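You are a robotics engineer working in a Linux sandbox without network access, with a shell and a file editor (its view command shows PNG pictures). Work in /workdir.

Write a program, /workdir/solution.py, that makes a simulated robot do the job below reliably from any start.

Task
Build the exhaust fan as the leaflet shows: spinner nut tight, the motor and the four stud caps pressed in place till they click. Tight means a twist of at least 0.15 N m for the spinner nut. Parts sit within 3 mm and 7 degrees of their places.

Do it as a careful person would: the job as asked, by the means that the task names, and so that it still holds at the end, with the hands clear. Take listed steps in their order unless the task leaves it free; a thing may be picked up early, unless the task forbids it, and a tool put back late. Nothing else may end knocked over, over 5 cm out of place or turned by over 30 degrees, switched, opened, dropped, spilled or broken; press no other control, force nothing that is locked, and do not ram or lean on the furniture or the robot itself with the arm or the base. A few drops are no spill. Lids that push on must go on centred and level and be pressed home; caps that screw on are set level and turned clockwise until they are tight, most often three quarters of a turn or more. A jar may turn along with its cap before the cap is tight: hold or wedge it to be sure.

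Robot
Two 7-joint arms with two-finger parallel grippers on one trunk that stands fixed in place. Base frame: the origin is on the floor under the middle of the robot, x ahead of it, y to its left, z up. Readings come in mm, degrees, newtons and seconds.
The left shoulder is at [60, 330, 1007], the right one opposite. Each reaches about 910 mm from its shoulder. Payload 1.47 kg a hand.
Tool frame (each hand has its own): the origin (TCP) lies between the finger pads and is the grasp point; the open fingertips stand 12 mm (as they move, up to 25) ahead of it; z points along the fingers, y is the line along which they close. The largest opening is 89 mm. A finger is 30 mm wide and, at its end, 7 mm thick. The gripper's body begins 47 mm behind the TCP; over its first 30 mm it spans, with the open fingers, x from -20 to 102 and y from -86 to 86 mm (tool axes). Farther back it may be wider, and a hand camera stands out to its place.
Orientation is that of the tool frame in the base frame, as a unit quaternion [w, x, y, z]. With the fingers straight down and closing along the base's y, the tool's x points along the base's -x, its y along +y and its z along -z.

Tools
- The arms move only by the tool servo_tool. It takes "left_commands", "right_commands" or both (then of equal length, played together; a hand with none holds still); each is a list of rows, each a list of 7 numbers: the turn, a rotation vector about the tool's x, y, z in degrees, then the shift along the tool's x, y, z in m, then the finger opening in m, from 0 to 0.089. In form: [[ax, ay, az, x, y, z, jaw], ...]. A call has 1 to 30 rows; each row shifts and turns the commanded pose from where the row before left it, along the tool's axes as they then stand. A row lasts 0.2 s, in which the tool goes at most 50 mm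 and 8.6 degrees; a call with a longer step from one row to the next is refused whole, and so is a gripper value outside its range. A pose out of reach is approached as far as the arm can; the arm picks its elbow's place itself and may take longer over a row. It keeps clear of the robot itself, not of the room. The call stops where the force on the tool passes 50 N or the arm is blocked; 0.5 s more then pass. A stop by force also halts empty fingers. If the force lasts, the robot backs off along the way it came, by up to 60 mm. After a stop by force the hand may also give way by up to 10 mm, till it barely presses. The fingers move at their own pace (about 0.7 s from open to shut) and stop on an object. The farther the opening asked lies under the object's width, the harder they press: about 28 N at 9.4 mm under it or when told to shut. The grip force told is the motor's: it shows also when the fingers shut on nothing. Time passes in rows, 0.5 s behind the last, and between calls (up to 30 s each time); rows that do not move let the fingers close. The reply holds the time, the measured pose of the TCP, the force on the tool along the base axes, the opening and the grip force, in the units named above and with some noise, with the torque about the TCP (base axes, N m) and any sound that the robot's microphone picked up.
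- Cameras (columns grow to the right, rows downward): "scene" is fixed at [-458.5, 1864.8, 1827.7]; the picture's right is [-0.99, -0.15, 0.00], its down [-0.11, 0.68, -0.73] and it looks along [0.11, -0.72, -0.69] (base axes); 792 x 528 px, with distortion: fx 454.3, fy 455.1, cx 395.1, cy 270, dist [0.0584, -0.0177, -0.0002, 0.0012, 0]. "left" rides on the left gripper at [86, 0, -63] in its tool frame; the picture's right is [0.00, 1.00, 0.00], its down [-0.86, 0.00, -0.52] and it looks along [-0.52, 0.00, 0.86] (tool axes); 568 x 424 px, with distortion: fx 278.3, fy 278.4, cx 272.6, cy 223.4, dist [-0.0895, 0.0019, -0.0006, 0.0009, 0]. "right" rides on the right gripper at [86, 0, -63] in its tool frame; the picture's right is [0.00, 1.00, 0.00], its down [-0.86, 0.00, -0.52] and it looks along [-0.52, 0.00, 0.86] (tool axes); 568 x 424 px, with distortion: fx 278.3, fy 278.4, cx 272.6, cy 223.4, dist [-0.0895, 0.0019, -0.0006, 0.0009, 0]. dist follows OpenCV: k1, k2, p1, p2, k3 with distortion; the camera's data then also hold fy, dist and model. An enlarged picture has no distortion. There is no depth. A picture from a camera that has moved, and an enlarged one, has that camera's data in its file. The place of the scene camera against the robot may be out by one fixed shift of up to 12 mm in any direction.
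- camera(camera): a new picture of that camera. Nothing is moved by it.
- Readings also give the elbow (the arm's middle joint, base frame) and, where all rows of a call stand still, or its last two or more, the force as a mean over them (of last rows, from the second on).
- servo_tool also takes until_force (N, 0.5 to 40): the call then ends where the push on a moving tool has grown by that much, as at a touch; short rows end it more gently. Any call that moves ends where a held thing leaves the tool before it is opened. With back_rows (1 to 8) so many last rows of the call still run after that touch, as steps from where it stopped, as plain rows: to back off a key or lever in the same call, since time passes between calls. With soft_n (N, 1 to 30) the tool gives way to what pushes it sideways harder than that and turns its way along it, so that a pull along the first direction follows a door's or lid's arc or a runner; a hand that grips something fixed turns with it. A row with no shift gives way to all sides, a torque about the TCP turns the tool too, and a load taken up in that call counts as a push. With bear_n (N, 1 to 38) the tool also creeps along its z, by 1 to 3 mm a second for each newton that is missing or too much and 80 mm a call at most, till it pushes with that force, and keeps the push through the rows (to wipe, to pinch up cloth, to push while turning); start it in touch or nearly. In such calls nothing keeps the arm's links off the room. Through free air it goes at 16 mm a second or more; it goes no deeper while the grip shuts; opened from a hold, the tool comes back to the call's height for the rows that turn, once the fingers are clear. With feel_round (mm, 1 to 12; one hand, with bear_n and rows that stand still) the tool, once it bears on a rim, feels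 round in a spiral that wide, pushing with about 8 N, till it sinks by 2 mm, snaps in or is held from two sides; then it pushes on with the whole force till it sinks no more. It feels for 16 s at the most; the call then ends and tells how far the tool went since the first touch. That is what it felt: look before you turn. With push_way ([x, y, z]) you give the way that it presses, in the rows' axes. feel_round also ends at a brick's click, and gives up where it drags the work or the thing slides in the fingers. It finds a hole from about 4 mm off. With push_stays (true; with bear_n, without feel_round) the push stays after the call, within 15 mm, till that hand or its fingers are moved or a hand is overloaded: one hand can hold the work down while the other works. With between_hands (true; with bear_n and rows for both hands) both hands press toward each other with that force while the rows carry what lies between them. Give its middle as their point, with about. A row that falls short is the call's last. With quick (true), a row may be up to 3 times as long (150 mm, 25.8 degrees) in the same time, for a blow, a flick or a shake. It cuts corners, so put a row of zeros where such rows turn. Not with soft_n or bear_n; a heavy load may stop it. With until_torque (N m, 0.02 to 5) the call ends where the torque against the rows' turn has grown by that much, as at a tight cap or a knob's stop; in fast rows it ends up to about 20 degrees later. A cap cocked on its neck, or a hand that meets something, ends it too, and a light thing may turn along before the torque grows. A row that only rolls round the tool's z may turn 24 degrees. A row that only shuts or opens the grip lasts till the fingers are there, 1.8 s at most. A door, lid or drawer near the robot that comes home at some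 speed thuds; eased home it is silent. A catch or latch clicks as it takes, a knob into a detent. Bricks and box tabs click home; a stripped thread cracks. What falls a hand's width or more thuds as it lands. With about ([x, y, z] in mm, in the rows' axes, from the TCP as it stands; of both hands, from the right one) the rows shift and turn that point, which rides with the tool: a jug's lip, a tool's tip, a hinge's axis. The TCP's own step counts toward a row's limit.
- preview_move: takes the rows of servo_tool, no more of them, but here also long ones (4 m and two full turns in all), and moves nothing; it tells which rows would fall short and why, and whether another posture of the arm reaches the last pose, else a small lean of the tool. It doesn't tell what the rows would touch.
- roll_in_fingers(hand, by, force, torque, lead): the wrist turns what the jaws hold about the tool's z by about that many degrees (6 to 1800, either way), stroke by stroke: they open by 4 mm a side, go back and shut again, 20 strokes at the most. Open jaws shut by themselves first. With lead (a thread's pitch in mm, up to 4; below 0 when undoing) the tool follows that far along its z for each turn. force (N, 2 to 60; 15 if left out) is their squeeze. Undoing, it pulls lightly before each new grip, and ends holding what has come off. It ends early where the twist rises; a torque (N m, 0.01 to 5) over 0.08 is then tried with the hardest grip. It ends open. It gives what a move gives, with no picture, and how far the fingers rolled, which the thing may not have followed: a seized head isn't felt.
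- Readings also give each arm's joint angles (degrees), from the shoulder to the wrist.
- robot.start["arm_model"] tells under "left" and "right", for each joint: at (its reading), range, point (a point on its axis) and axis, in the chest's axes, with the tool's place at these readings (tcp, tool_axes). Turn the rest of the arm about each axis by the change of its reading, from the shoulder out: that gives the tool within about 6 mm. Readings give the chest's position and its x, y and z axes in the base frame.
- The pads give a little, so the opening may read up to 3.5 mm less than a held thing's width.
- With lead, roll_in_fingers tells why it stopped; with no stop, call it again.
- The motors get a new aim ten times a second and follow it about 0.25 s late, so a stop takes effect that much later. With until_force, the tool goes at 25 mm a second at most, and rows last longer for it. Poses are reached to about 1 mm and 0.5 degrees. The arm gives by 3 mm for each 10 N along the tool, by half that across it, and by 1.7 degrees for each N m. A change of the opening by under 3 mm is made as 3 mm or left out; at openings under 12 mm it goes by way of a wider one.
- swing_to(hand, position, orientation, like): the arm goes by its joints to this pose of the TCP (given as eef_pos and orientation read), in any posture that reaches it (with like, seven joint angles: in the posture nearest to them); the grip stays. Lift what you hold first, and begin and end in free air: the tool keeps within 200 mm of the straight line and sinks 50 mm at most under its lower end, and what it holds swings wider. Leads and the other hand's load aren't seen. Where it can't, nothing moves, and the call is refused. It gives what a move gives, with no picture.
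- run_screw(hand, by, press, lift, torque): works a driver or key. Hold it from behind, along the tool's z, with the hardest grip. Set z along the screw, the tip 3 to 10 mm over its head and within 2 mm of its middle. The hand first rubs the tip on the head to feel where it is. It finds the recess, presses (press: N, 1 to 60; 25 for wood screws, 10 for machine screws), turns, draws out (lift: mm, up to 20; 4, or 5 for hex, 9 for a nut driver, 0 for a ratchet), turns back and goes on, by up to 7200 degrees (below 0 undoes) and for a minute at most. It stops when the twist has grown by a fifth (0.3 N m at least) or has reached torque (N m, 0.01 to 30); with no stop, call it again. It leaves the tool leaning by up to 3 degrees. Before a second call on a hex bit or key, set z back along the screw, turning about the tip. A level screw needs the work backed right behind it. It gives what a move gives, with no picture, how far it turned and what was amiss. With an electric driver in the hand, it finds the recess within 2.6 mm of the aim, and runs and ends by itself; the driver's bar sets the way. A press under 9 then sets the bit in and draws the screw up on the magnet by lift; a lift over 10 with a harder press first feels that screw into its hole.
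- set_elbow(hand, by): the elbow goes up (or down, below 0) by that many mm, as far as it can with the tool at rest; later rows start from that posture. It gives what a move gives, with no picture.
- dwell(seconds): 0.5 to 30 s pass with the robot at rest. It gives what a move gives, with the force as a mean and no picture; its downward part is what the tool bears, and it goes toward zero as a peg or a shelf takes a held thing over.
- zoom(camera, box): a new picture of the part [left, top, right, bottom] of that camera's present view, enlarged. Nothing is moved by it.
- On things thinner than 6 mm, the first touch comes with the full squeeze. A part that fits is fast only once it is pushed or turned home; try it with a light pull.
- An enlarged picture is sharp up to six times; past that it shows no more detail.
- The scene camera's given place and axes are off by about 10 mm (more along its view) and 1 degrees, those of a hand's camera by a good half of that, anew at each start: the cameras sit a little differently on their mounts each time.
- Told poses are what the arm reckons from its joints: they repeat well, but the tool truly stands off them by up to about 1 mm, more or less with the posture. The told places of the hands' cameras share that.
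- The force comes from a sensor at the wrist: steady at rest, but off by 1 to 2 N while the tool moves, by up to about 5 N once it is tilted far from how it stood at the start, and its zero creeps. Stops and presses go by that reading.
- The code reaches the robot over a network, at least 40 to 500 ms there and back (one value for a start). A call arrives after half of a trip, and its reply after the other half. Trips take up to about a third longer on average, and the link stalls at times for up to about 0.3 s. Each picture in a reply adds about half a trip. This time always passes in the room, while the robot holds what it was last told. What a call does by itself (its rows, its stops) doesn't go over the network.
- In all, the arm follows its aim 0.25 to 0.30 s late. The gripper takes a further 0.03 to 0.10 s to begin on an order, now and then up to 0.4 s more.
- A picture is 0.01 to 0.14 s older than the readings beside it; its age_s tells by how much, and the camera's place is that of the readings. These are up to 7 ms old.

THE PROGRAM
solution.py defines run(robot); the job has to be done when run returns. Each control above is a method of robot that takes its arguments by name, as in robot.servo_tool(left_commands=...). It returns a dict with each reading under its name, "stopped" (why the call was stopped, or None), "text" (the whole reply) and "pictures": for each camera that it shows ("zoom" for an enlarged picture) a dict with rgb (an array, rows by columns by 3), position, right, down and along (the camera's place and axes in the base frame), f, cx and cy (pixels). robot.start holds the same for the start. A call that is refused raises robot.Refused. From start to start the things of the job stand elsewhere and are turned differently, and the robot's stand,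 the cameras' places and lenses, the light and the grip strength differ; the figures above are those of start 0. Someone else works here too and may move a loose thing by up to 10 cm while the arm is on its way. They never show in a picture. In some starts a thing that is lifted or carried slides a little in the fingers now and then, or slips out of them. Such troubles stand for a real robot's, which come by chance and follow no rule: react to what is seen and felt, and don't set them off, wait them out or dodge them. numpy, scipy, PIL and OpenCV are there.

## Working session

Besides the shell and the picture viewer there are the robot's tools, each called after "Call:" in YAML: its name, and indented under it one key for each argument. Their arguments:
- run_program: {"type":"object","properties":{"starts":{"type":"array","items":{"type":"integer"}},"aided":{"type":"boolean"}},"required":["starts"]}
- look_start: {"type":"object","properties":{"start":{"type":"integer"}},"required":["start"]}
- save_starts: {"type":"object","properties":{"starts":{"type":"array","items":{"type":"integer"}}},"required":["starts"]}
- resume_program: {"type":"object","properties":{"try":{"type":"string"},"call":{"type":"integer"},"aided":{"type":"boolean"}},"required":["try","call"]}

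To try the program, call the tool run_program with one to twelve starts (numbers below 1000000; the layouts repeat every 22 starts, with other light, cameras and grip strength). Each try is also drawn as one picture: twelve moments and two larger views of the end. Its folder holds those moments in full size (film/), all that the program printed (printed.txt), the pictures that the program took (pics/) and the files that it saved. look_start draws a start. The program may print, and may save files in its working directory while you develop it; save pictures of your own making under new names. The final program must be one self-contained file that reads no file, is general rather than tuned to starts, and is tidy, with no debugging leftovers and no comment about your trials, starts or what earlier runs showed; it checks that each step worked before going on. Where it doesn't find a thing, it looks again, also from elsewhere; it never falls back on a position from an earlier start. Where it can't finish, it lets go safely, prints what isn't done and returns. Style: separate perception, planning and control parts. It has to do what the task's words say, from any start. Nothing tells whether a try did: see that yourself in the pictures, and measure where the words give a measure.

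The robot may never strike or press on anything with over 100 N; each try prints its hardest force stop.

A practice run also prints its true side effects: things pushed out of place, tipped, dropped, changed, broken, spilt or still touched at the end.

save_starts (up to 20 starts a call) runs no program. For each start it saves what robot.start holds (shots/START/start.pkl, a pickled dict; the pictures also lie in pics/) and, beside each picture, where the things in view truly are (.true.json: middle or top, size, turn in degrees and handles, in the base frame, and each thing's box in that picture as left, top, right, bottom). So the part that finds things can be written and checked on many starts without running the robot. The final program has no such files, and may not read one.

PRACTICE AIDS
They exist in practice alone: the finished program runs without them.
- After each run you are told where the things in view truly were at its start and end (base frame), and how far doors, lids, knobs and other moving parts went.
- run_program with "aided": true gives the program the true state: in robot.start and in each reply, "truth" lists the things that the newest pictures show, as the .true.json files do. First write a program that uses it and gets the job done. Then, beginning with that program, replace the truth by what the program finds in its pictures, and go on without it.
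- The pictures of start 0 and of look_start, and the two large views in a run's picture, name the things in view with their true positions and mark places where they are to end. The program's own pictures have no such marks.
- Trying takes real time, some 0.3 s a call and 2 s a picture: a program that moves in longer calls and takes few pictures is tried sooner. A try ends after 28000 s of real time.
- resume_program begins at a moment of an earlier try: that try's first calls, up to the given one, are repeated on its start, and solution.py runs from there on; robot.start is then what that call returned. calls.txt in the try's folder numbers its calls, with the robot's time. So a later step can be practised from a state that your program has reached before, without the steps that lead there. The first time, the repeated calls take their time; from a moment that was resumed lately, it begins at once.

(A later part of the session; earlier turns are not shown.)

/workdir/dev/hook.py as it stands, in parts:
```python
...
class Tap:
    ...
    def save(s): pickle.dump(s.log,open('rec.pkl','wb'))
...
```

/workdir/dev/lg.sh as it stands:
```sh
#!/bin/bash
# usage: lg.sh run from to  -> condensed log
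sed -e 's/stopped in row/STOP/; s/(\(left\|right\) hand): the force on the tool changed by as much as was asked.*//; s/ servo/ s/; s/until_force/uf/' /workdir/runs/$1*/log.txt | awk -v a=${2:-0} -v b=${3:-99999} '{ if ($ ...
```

View /tmp/v.png

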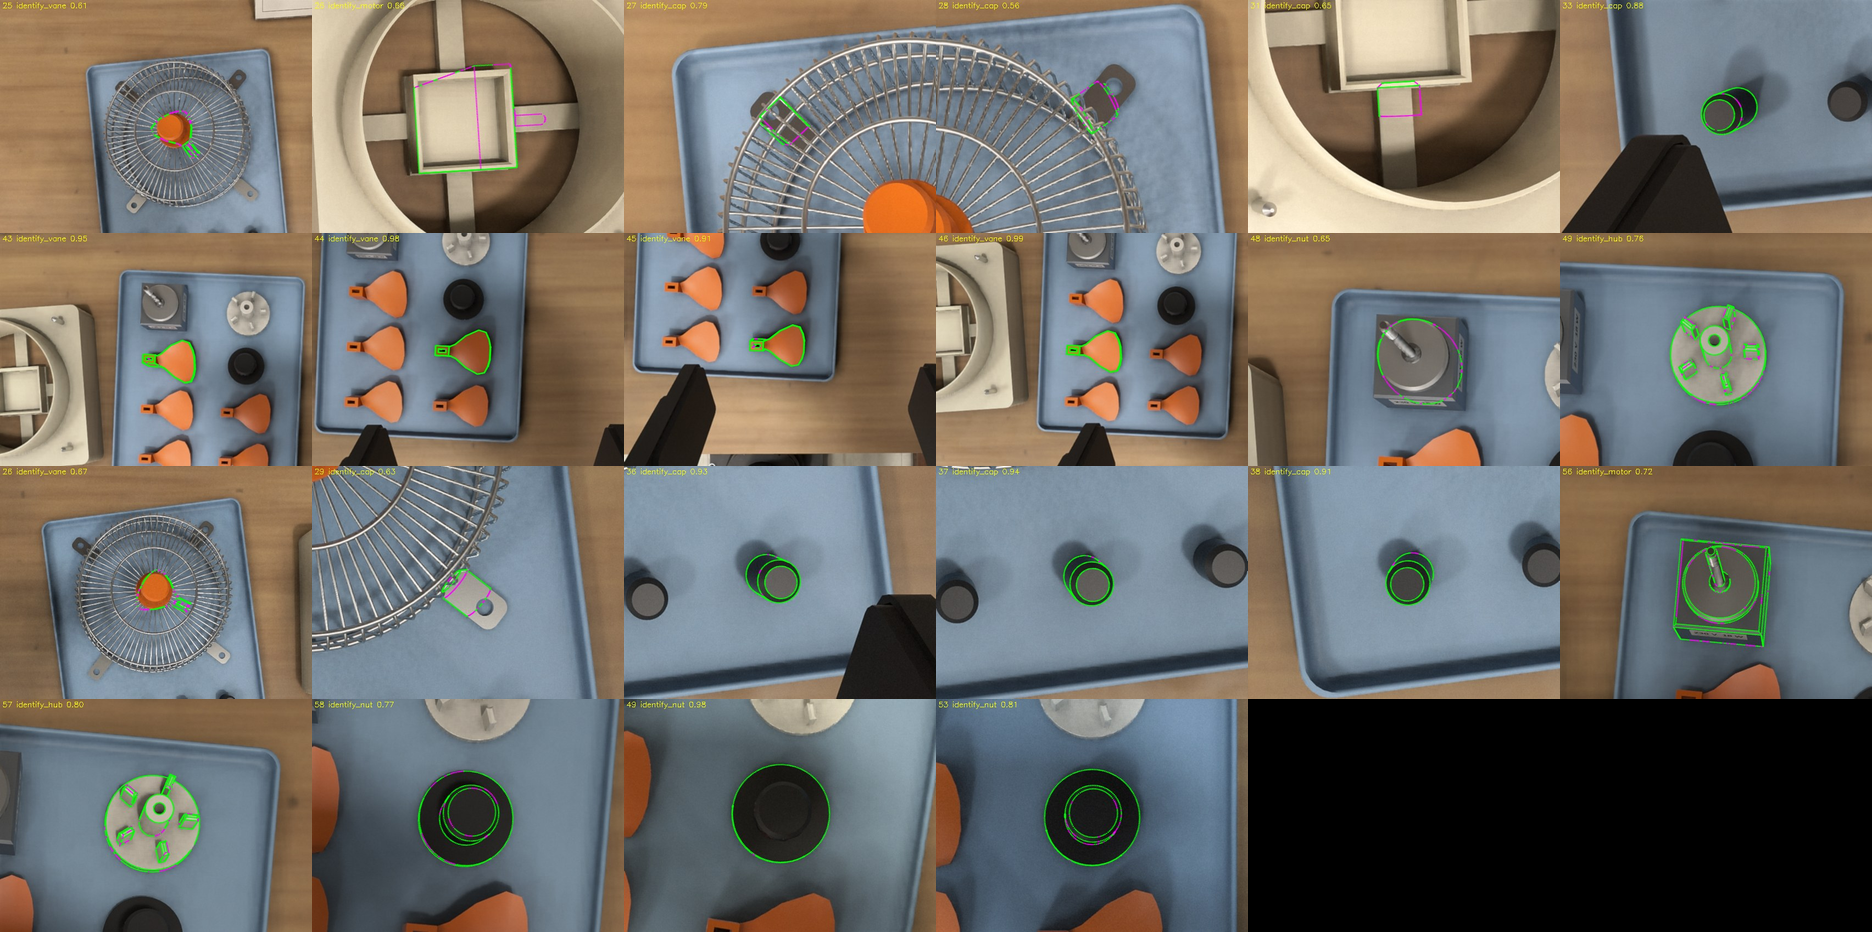

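```bash
cd /workdir; W=170 dev/lg.sh 026_start10 51 58 all; W=170 dev/lg.sh 026_start10 408 430 all;  echo; W=170 dev/lg.sh 026_start6 440 457 all; echo; W=170 dev/lg.sh 026_start9 125 131 all; grep "identify hub" runs/026_start9/log.txt | cut -c1-90 | head -2
```

```text
  51   74.4 l s 1  [661.5, 355.6, 960.1] h-0.0 t19.9 F [-0.2, -0.1, 0.0] M [0.01, -0.03, 0.0] g 0.0 
CHECKPOINT motor 51
  52   75.7 r s 1  [628.7, -179.8, 951.3] h-0.1 t31.5 F [0.1, 0.1, 0.4] M [-0.02, 0.04, 0.0] g 0.0 
  53   78.3 r s 5  [658.9, -355.0, 959.5] h0.1 t20.0 F [0.1, -0.1, 0.4] M [0.01, 0.04, 0.01] g 0.0 
  54   81.7 l s12  [669.8, 109.1, 871.2] h75.7 t0.2 F [0.0, -0.1, 0.0] M [0.02, 0.01, -0.01] g 20.0 
  55   83.1 l s 3  [670.1, 108.8, 817.7] h75.6 t0.2 F [0.1, 0.0, 0.1] M [0.0, 0.01, 0.0] g 20.0 
  56   84.9 l s 5 {'uf': 8} [670.0, 108.9, 797.7] h75.6 t0.2 F [0.0, 0.0, -0.1] M [0.01, 0.01, 0.0] g 20.0 
  57   86.0 l s 1  [669.8, 109.0, 797.5] h75.6 t0.2 F [0.1, -0.1, -0.2] M [0.01, 0.02, 0.0] g 0.0 
SETBACK in complete the frame's ring is not in the fingers
  58   87.6 l s 4  [669.6, 109.4, 879.8] h75.6 t0.2 F [-0.1, -0.1, -0.6] M [0.01, 0.0, 0.0] g 0.0 
 408  634.2 r swing 0 {'position': [660.0, -356.40000000000003, 960.0], 'orientation': [0.0, 0.9848077530122081, 0.0, 0.17364817766693033], 'like': [0, 15, 0, 105, 0, 40,
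 409  637.2 l s11  [538.7, -29.6, 869.0] h2.0 t21.3 F [0.1, 0.5, -0.3] M [-0.05, 0.01, -0.01] g 69.7 
 410  639.2 l s 2  [539.7, -31.1, 832.9] h1.8 t21.1 F [-0.3, 0.2, -0.1] M [-0.03, -0.03, -0.02] g 69.7 
       SEE standing vane 0.93 [544.48, 0.37, 743.2] yaw 179.3 lean 21.0 d [-2.0, 1.3, 0.7, -0.2, -0.1, -0.8]
 412  641.1 l s 3  [545.0, -15.5, 790.3] h1.4 t21.2 F [-0.1, 0.1, 0.1] M [-0.02, 0.0, 0.0] g 22.3 
       SEE closely vane 0.95 [544.47, 0.27, 743.19] yaw 179.2 lean 21.1 d [-0.0, -0.1, -0.0, 0.0, -0.1, -0.2]
 414  642.9 l s 3 {'uf': 8} [547.3, -11.6, 778.9] h0.8 t20.9 F [0.1, 0.2, 0.1] M [-0.04, 0.03, 0.0] g 22.3 
 415  644.0 l s 1  [547.1, -11.8, 778.7] h0.8 t20.9 F [0.0, 0.3, 0.3] M [-0.07, 0.01, -0.01] g 10.4 
 416  646.4 l s 8  [546.6, -11.9, 855.9] h0.8 t20.9 F [-0.1, 0.4, -0.2] M [-0.05, 0.0, -0.02] g 10.4 
 417  648.8 l s 7  [670.2, 97.4, 855.9] h12.4 t0.6 F [0.2, 0.5, 0.0] M [-0.07, 0.05, 0.0] g 10.4 
 418  649.9 l s 2  [670.5, 97.0, 844.0] h12.4 t0.3 F [0.1, 0.3, 0.1] M [-0.06, 0.02, 0.0] g 10.4 
       SEE held vane 0.78 [659.98, 96.52, 807.26] yaw -167.7 lean 0.7 d [-0.4, 0.0, 0.1, 0.4, 0.4, -0.2]
       SEE fit_host hub 0.91 [687.83, 63.96, 769.04] yaw -95.4 lean 1.3 d [-0.2, 0.3, -0.4, -0.4, 1.2, -1.0]
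 421  652.8 l s 4  [678.4, 61.1, 834.2] h12.7 t1.1 F [0.0, 0.3, 0.1] M [-0.05, 0.01, -0.01] g 10.4 
 422  653.9 l s 2  [678.8, 59.8, 830.5] h12.9 t0.6 F [-0.1, 0.2, 0.2] M [-0.03, 0.0, 0.0] g 10.4 
 423  655.3 l s 3 {'uf': 6} [679.5, 61.5, 825.2] h12.7 t1.1 F [-0.1, 0.1, 0.3] M [-0.02, 0.0, -0.01] g 10.4 
 424  656.9 l s 3 {'uf': 6} [679.4, 60.3, 819.9] h12.7 t0.9 F [-2.5, 0.4, 4.1] M [-0.09, 0.12, 0.0] g 10.4 
INSERT vane 5 in ahead 0.51 left -0.37 up 9.7 heading 13
 425  657.9 l s 1  [679.5, 60.4, 820.0] h12.7 t1.0 F [-1.8, -0.2, 1.7] M [-0.1, 0.05, 0.01] g 10.4 
 426  659.0 l s 1  [679.9, 61.1, 819.5] h12.7 t1.0 F [-0.3, 0.0, 0.2] M [-0.01, -0.02, 0.0] g 22.9 
 427  660.2 l s 2  [680.3, 62.0, 839.1] h12.6 t1.0 F [-0.1, 0.4, -0.2] M [-0.05, 0.0, -0.01] g 22.9 
 428  662.0 l s 1  [680.6, 61.7, 862.9] h12.9 t1.0 F [-0.3, 0.1, 0.2] M [-0.03, -0.02, 0.0] g 22.9 
 429  663.8 l s 5  [671.8, 57.4, 863.2] h-24.1 t0.1 F [0.0, 0.1, 0.4] M [-0.02, 0.02, -0.01] g 88.4 
 430  664.8 l s 1  [670.9, 57.6, 856.3] h-24.0 t0.1 F [-0.2, 0.2, 0.3] M [-0.03, -0.02, 0.0] g 88.4 
       SEE fit_host frame 0.92 [688.07, 63.92, 740.55] yaw -91.0 lean 0.3 d [0.2, -0.0, 0.1, -0.0, -0.3, -0.0]
       SEE fit_host hub 0.86 [688.39, 63.84, 769.22] yaw -94.9 lean 0.2 d [0.3, -0.1, -0.3, -0.0, -0.2, -0.0]
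       SEE fit_seated vane 0.29 [669.59, 61.43, 782.92] yaw -165.7 lean 1.9 d [0.7, 2.1, 9.4, -1.3, 1.4, 1.2]
SETBACK in inspect the vane is not seen in its place
SETBACK in complete the vane is not seen in its place

 441  816.8 l s 3  [728.5, 427.5, 839.0] h-1.8 t0.1 F [-0.3, 0.3, 0.0] M [-0.04, -0.04, 0.02] g 39.9 
       SEE closely guard 0.78 [727.03, 429.02, 743.22] yaw -91.7 lean 0.8 d [-0.1, 0.0, -0.1, -0.0, 0.0, -0.1]
 443  819.1 l s 5 {'uf': 8} [728.4, 428.6, 818.0] h-1.3 t0.0 F [-0.2, 0.5, -0.1] M [-0.07, -0.02, 0.01] g 39.9 
 444  820.3 l s 1  [728.8, 428.7, 819.5] h-1.3 t0.1 F [-0.4, -0.1, 2.2] M [0.03, -0.05, 0.05] g 27.9 
 445  823.0 l s 9  [729.4, 429.2, 903.5] h-1.3 t0.0 F [-0.4, 0.4, -1.0] M [-0.07, -0.05, 0.01] g 27.5 
 446  826.6 l s10  [725.7, 187.7, 905.8] h-3.6 t1.0 F [-0.1, 0.3, -1.4] M [-0.04, 0.0, 0.01] g 27.5 
 447  828.0 l s 3  [723.9, 188.4, 881.7] h-3.6 t0.7 F [-0.1, 0.3, -1.4] M [-0.05, -0.02, 0.0] g 27.5 
       SEE held guard 0.50 [722.5, 189.18, 801.16] yaw -93.3 lean 0.2 d [-0.2, 0.2, -4.5, -0.4, -0.1, 0.6]
SETBACK in complete the guard is not seen where it should be
 449  830.2 l s 3  [723.6, 188.6, 905.0] h-3.6 t0.7 F [-0.1, 0.3, -1.5] M [-0.05, 0.0, 0.01] g 27.5 
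 450  833.0 l s10  [729.3, 427.7, 904.1] h-1.7 t0.3 F [-0.3, 0.1, -1.1] M [-0.02, -0.06, 0.01] g 27.5 
 451  835.2 l s 7  [730.0, 428.7, 839.6] h-1.1 t0.2 F [0.0, 0.5, -1.1] M [-0.07, 0.0, 0.01] g 27.5 
       SEE held guard 0.51 [728.36, 428.9, 758.77] yaw -90.5 lean 0.6 d [0.2, 0.2, -4.4, -0.4, -0.3, 1.0]
 453  837.8 l s 5 {'uf': 10} [729.3, 428.7, 823.9] h-2.4 t0.3 F [0.4, 1.0, 0.7] M [-0.15, 0.03, 0.0] g 27.5 
 454  838.8 l s 1  [729.2, 428.7, 823.9] h-2.3 t0.3 F [0.2, 0.9, 0.4] M [-0.14, -0.05, 0.05] g 27.5 
 455  840.0 l s 1  [729.1, 428.7, 823.9] h-2.4 t0.5 F [-0.2, 0.3, 0.0] M [-0.04, -0.02, 0.02] g 39.7 
 456  841.4 l s 2  [728.7, 428.5, 843.5] h-2.3 t0.5 F [-0.1, 0.2, 0.1] M [-0.03, -0.02, 0.0] g 39.7 
 457  843.4 l s 2  [728.7, 428.5, 880.9] h-2.4 t0.5 F [0.0, 0.4, -0.2] M [-0.06, 0.0, 0.0] g 39.7 

 125  191.4 l s 7  [659.1, 355.0, 959.9] h0.1 t19.9 F [-0.3, -0.1, 0.4] M [0.02, -0.02, 0.01] g 88.9 
 126  194.2 r s 6  [779.2, -195.8, 841.5] h0.0 t10.1 F [-0.1, -0.4, -0.5] M [0.09, -0.04, 0.02] g 69.5 
       SEE standing hub 0.78 [782.09, -194.32, 742.72] yaw -90.0 lean 0.1 d [-0.4, 0.2, 0.5, 0.1, 0.0, -0.0]
 128  196.3 r s 3  [778.1, -194.8, 797.3] h0.0 t10.1 F [0.1, -0.3, -0.2] M [0.08, -0.02, 0.03] g 56.8 
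       SEE closely hub 0.78 [782.44, -193.95, 742.85] yaw -90.0 lean 0.1 d [0.4, 0.4, 0.1, 0.1, 0.0, -0.0]
 130  199.3 r s 5 {'uf': 8} [777.8, -193.9, 772.6] h0.0 t10.1 F [0.2, -0.5, -0.1] M [0.1, 0.01, 0.03] g 56.3 
SETBACK in pick the fingers don't get down beside the hub
SETBACK in complete the fingers don't get down beside the hub
 131  200.2 r s 1  [777.7, -194.4, 771.2] h0.0 t10.1 F [0.1, -0.3, -0.2] M [0.08, -0.01, 0.01] g 56.3 
       SEE identify hub 0.76 [782.44, -194.48, 742.26] yaw -90.0 lean 0.2 d [-0.0, -0.0, -
       SEE identify hub 0.74 [781.99, -194.48, 742.62] yaw -89.9 lean 0.2 d [0.0, 0.0, -0.
```

```bash
cd /workdir; cat > dev/pics.py <<'E'
"""dev: sheet of overlays: run:lo:hi[:pattern] ..."""
import sys,glob
from PIL import Image
cols,sc=int(sys.argv[1]),float(sys.argv[2]); F=[]
for a in sys.argv[3:]:
    r,lo,hi,*p=a.split(':'); F+=[f for f in sorted(glob.glob(f'/workdir/runs/{r}/o*.jpg')) if int(lo)<=int(f.split('/')[-1][1:5])<=int(hi) and (not p or p[0] in f)]
w,h=int(568*sc),int(424*sc); W=Image.new('RGB',(w*cols,h*((len(F)+cols-1)//cols)))
for k,f in enumerate(F): W.paste(Image.open(f).resize((w,h),Image.LANCZOS),(k%cols*w,k//cols*h))
W.save('/tmp/v.png'); print(len(F))
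E
python dev/pics.py 4 0.8 026_start10:418:430 026_start6:447:452 026_start6:132:133 026_start6:266:267 026_start4:290:291
```

```text
7
```

View /tmp/v.png

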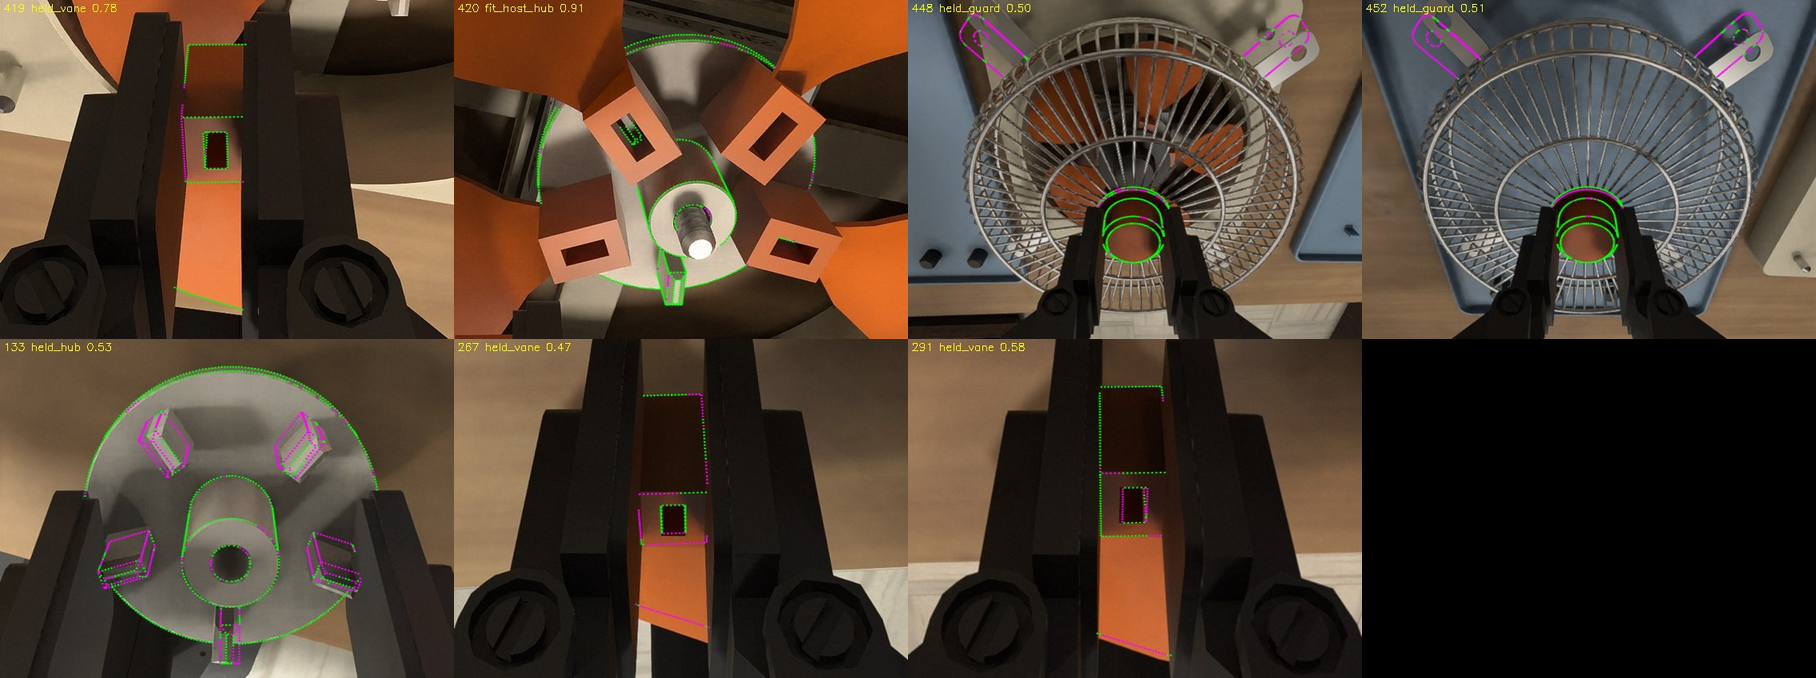

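```bash
cd /workdir && wc -l src/*.py && cat src/00_head.py src/10_geometry.py src/15_robot.py src/20_shapes.py
```

```text
   22 src/00_head.py
   74 src/10_geometry.py
   26 src/15_robot.py
  106 src/20_shapes.py
  154 src/25_parts.py
  316 src/30_fit.py
  203 src/35_scene.py
   99 src/40_survey.py
  227 src/50_plan.py
  175 src/60_control.py
  402 src/70_job.py
 1804 total
"""Builds the exhaust fan of the leaflet with a two-armed robot.

The right hand fetches what the left cannot reach; the left hand fits the motor, hub,
five vanes, spinner nut, guard and four caps, in that order. Every pose is measured by
fitting a model of the part to enlarged pictures of the hand cameras, which are first
calibrated on the robot's own fingers.

Units: millimetres, degrees, newtons. Poses are 4 x 4 matrices in the base frame.
"""
from collections import Counter
from contextlib import suppress
from copy import copy
from dataclasses import dataclass
from functools import cached_property, lru_cache
from itertools import product

import cv2
import numpy as np
from scipy.linalg import block_diag
from scipy.spatial import cKDTree
from scipy.spatial.transform import Rotation


# ======================================================================================
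# Geometry
# ======================================================================================

UP = np.array([0.0, 0.0, 1.0])


def pose(position=(0, 0, 0), yaw=0.0, axes=None):
    matrix = np.eye(4)
    matrix[:3, :3] = rotation(UP * yaw) if axes is None else axes
    matrix[:3, 3] = position
    return matrix


def rotation(vector):
    return Rotation.from_rotvec(vector, degrees=True).as_matrix()


def rotation_vector(matrix):
    return Rotation.from_matrix(matrix[:3, :3]).as_rotvec(degrees=True)


def inverse(matrix):
    return pose(-matrix[:3, :3].T @ matrix[:3, 3], axes=matrix[:3, :3].T)


def carry(matrix, points):
    return np.asarray(points, float) @ matrix[:3, :3].T + matrix[:3, 3]


def shifted(matrix, by):
    return pose(matrix[:3, 3] + by, axes=matrix[:3, :3])


def yaw_of(matrix):
    return np.degrees(np.arctan2(matrix[1, 0] - matrix[0, 1], matrix[0, 0] + matrix[1, 1]))


def level(matrix):
    return pose(matrix[:3, 3], yaw_of(matrix))


def settled(matrix):
    """A pose without the slight lean that comes from measuring."""
    return level(matrix) if lean_of(matrix) < 6 else matrix


def lean_of(matrix):
    return np.degrees(np.arccos(np.clip(matrix[2, 2], -1, 1)))


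def wrap(angle, period=360.0):
    return (angle + period / 2) % period - period / 2


def direction(angle):
    return np.array([np.cos(np.radians(angle)), np.sin(np.radians(angle)), 0.0])


def bearing(vector):
    return np.degrees(np.arctan2(vector[1], vector[0]))


def unit(vectors):
    return vectors / np.maximum(np.linalg.norm(vectors, axis=-1, keepdims=True), 1e-12)


def flat_distance(a, b):
    return float(np.hypot(a[0] - b[0], a[1] - b[1]))


def nearby(points, centre, radius):
    return points[np.hypot(*(points[:, :2] - centre[:2]).T) < radius]


# ======================================================================================
# The robot's build
# ======================================================================================

SHOULDERS = {"left": np.array([60.0, 330.0, 1007.0]), "right": np.array([60.0, -330.0, 1007.0])}
ELBOW_UP = [0, 15, 0, 105, 0, 40, 0]
FULL_OPENING = 89.0
FINGER_HALF_WIDTH = 15.8
CAMERA_PITCH = 31.12
CAMERA_IN_TOOL = pose([86, 0, -63], axes=rotation([0, -CAMERA_PITCH, 0]) @ rotation([0, 0, 90]))


def tip_reach(opening):
    """How far the fingertips stand ahead of the TCP; they swing on 55 mm links."""
    return np.sqrt(55 ** 2 - (opening / 2 - 9) ** 2) - 30


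def attitude(heading, tilt=0.0):
    """Tool axes with the camera's side toward `heading` and the fingers tilted that way from straight down."""
    return rotation(UP * heading) @ rotation([0, -tilt, 0]) @ np.diag([1.0, -1.0, -1.0])


def heading_of(tool):
    return bearing(tool[:3, 1]) + 90

# ======================================================================================
# Perception: shapes
# ======================================================================================

class Loft:
    """A surface through rings of points, each counter-clockwise; it rises outside and sinks inside."""

    def __init__(self, rings, bottom=True, top=True):
        rings = np.asarray(rings, float)
        after = np.roll(rings, -1, axis=1)
        a, b, c, d = rings[:-1], after[:-1], after[1:], rings[1:]
        facing = unit(np.cross(c - a, d - b))
        triangles = [np.stack(t, axis=2).reshape(-1, 3, 3) for t in ((a, b, c), (a, c, d))]
        ends = []
        for ring, following, closed, sign, band in ((rings[0], after[0], bottom, -1, facing[0]),
                                                    (rings[-1], after[-1], top, 1, facing[-1])):
            middle = np.broadcast_to(ring.mean(axis=0), ring.shape)
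            normal = sign * unit(np.cross(ring - middle, following - middle).sum(axis=0))
            ends.append(np.broadcast_to(normal, ring.shape) if closed else band)
            if closed:
                triangles.append(np.stack([middle, ring, following], axis=1))
        bands = np.concatenate([ends[0][None], facing, ends[1][None]])
        self.triangles = np.concatenate(triangles)
        self.edges = np.concatenate([
            np.stack([rings, after, bands[:-1], bands[1:]], axis=2).reshape(-1, 4, 3),
            np.stack([a, d, np.roll(facing, 1, axis=1), facing], axis=2).reshape(-1, 4, 3)])

    def placed(self, matrix):
        self.triangles = carry(matrix, self.triangles)
        self.edges = np.concatenate([carry(matrix, self.edges[:, :2]),
                                     self.edges[:, 2:] @ matrix[:3, :3].T], axis=1)
        return self


class Shape:
    """Triangles that hide things, and points along the edges that can show in a picture.

    `blanks` are rough surfaces that hide and take up room but whose edges are not looked for.
    """

    def __init__(self, lofts, spacing=1.0, blanks=(), dark=False):
        self.dark = dark
        self.triangles = np.concatenate([loft.triangles for loft in (*lofts, *blanks)])
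        self.edges = np.concatenate([loft.edges for loft in lofts])
        start, end, first, second = self.edges.transpose(1, 0, 2)
        length = np.linalg.norm(end - start, axis=1)
        counts = np.diff(np.floor(np.r_[0, np.cumsum(length)] / spacing + 0.5)).astype(int)
        self.edge = np.repeat(np.arange(len(counts)), counts)
        self.share = np.concatenate([(np.arange(n) + 0.5) / n for n in counts if n])
        self.points = (start[self.edge] + (end - start)[self.edge] * self.share[:, None])
        self.tangents = unit(end - start)[self.edge]
        self.faces = first[self.edge], second[self.edge]
        self.sharp = (first * second).sum(axis=1)[self.edge] < np.cos(np.radians(33))
        self.corners = np.unique(self.triangles.reshape(-1, 3).round(1), axis=0)
        self.cloud = self.surface_cloud()

    def surface_cloud(self, spacing=2.5):
        clouds = [self.corners]
        for triangle in self.triangles:
            count = int(np.linalg.norm(triangle - np.roll(triangle, 1, axis=0), axis=1).max() / spacing) + 1
            i, j = np.triu_indices(count + 1)
            clouds.append(np.c_[i, j - i, count - j] / count @ triangle)
        cloud = np.vstack(clouds)
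        cloud = cloud[np.argsort(-cloud[:, 2], kind="stable")]
        return cloud[np.unique(np.round(cloud / spacing), axis=0, return_index=True)[1]]

    def shown(self, eye):
        """Indices of the edge points that lie on an outline or a crease as seen from `eye`."""
        first, second = (((eye - self.points) * normal).sum(axis=1) > 0 for normal in self.faces)
        return np.flatnonzero((first != second) | (self.sharp & first))

    def hides(self, eye, points):
        """Whether the shape stands between `eye` and each of the points."""
        a, b, c = (self.triangles - eye).transpose(1, 0, 2).astype(np.float32)
        sight = (points - eye).astype(np.float32)
        sides = [sight @ np.cross(p, q).T for p, q in ((a, b), (b, c), (c, a))]
        volume = (a * np.cross(b, c)).sum(axis=1)
        sides = [side * np.sign(volume) for side in sides]
        short = 1 - 0.4 / np.linalg.norm(sight, axis=1, keepdims=True)
        inside = (sides[0] > 0) & (sides[1] > 0) & (sides[2] > 0)
        return (inside & (np.abs(volume) < sum(sides) * short)).any(axis=1)


def circle(radius, z, sides=36, turn=0.0):
    angles = np.radians(turn + np.arange(sides) * 360 / sides)
    return np.c_[radius * np.cos(angles), radius * np.sin(angles), np.full(sides, z)]


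def oblong(half_x, half_y, z, corner=0.0):
    signs = ((1, 1), (-1, 1), (-1, -1), (1, -1))
    if not corner:
        return np.array([[sx * half_x, sy * half_y, z] for sx, sy in signs])
    return np.array([[sx * (half_x - corner), sy * (half_y - corner), z] + corner * direction(90 * i + step)
                     for i, (sx, sy) in enumerate(signs) for step in (0, 22.5, 45, 67.5, 90)])


def turned(profile, sides=36, turn=0.0, **ends):
    """A body of revolution from (radius, height) pairs."""
    return Loft([circle(radius, z, sides, turn) for radius, z in profile], **ends)


def boxed(profile, corner=0.0, **ends):
    """A square-cut body from (half length, half width, height) triples."""
    return Loft([oblong(x, y, z, corner) for x, y, z in profile], **ends)
```

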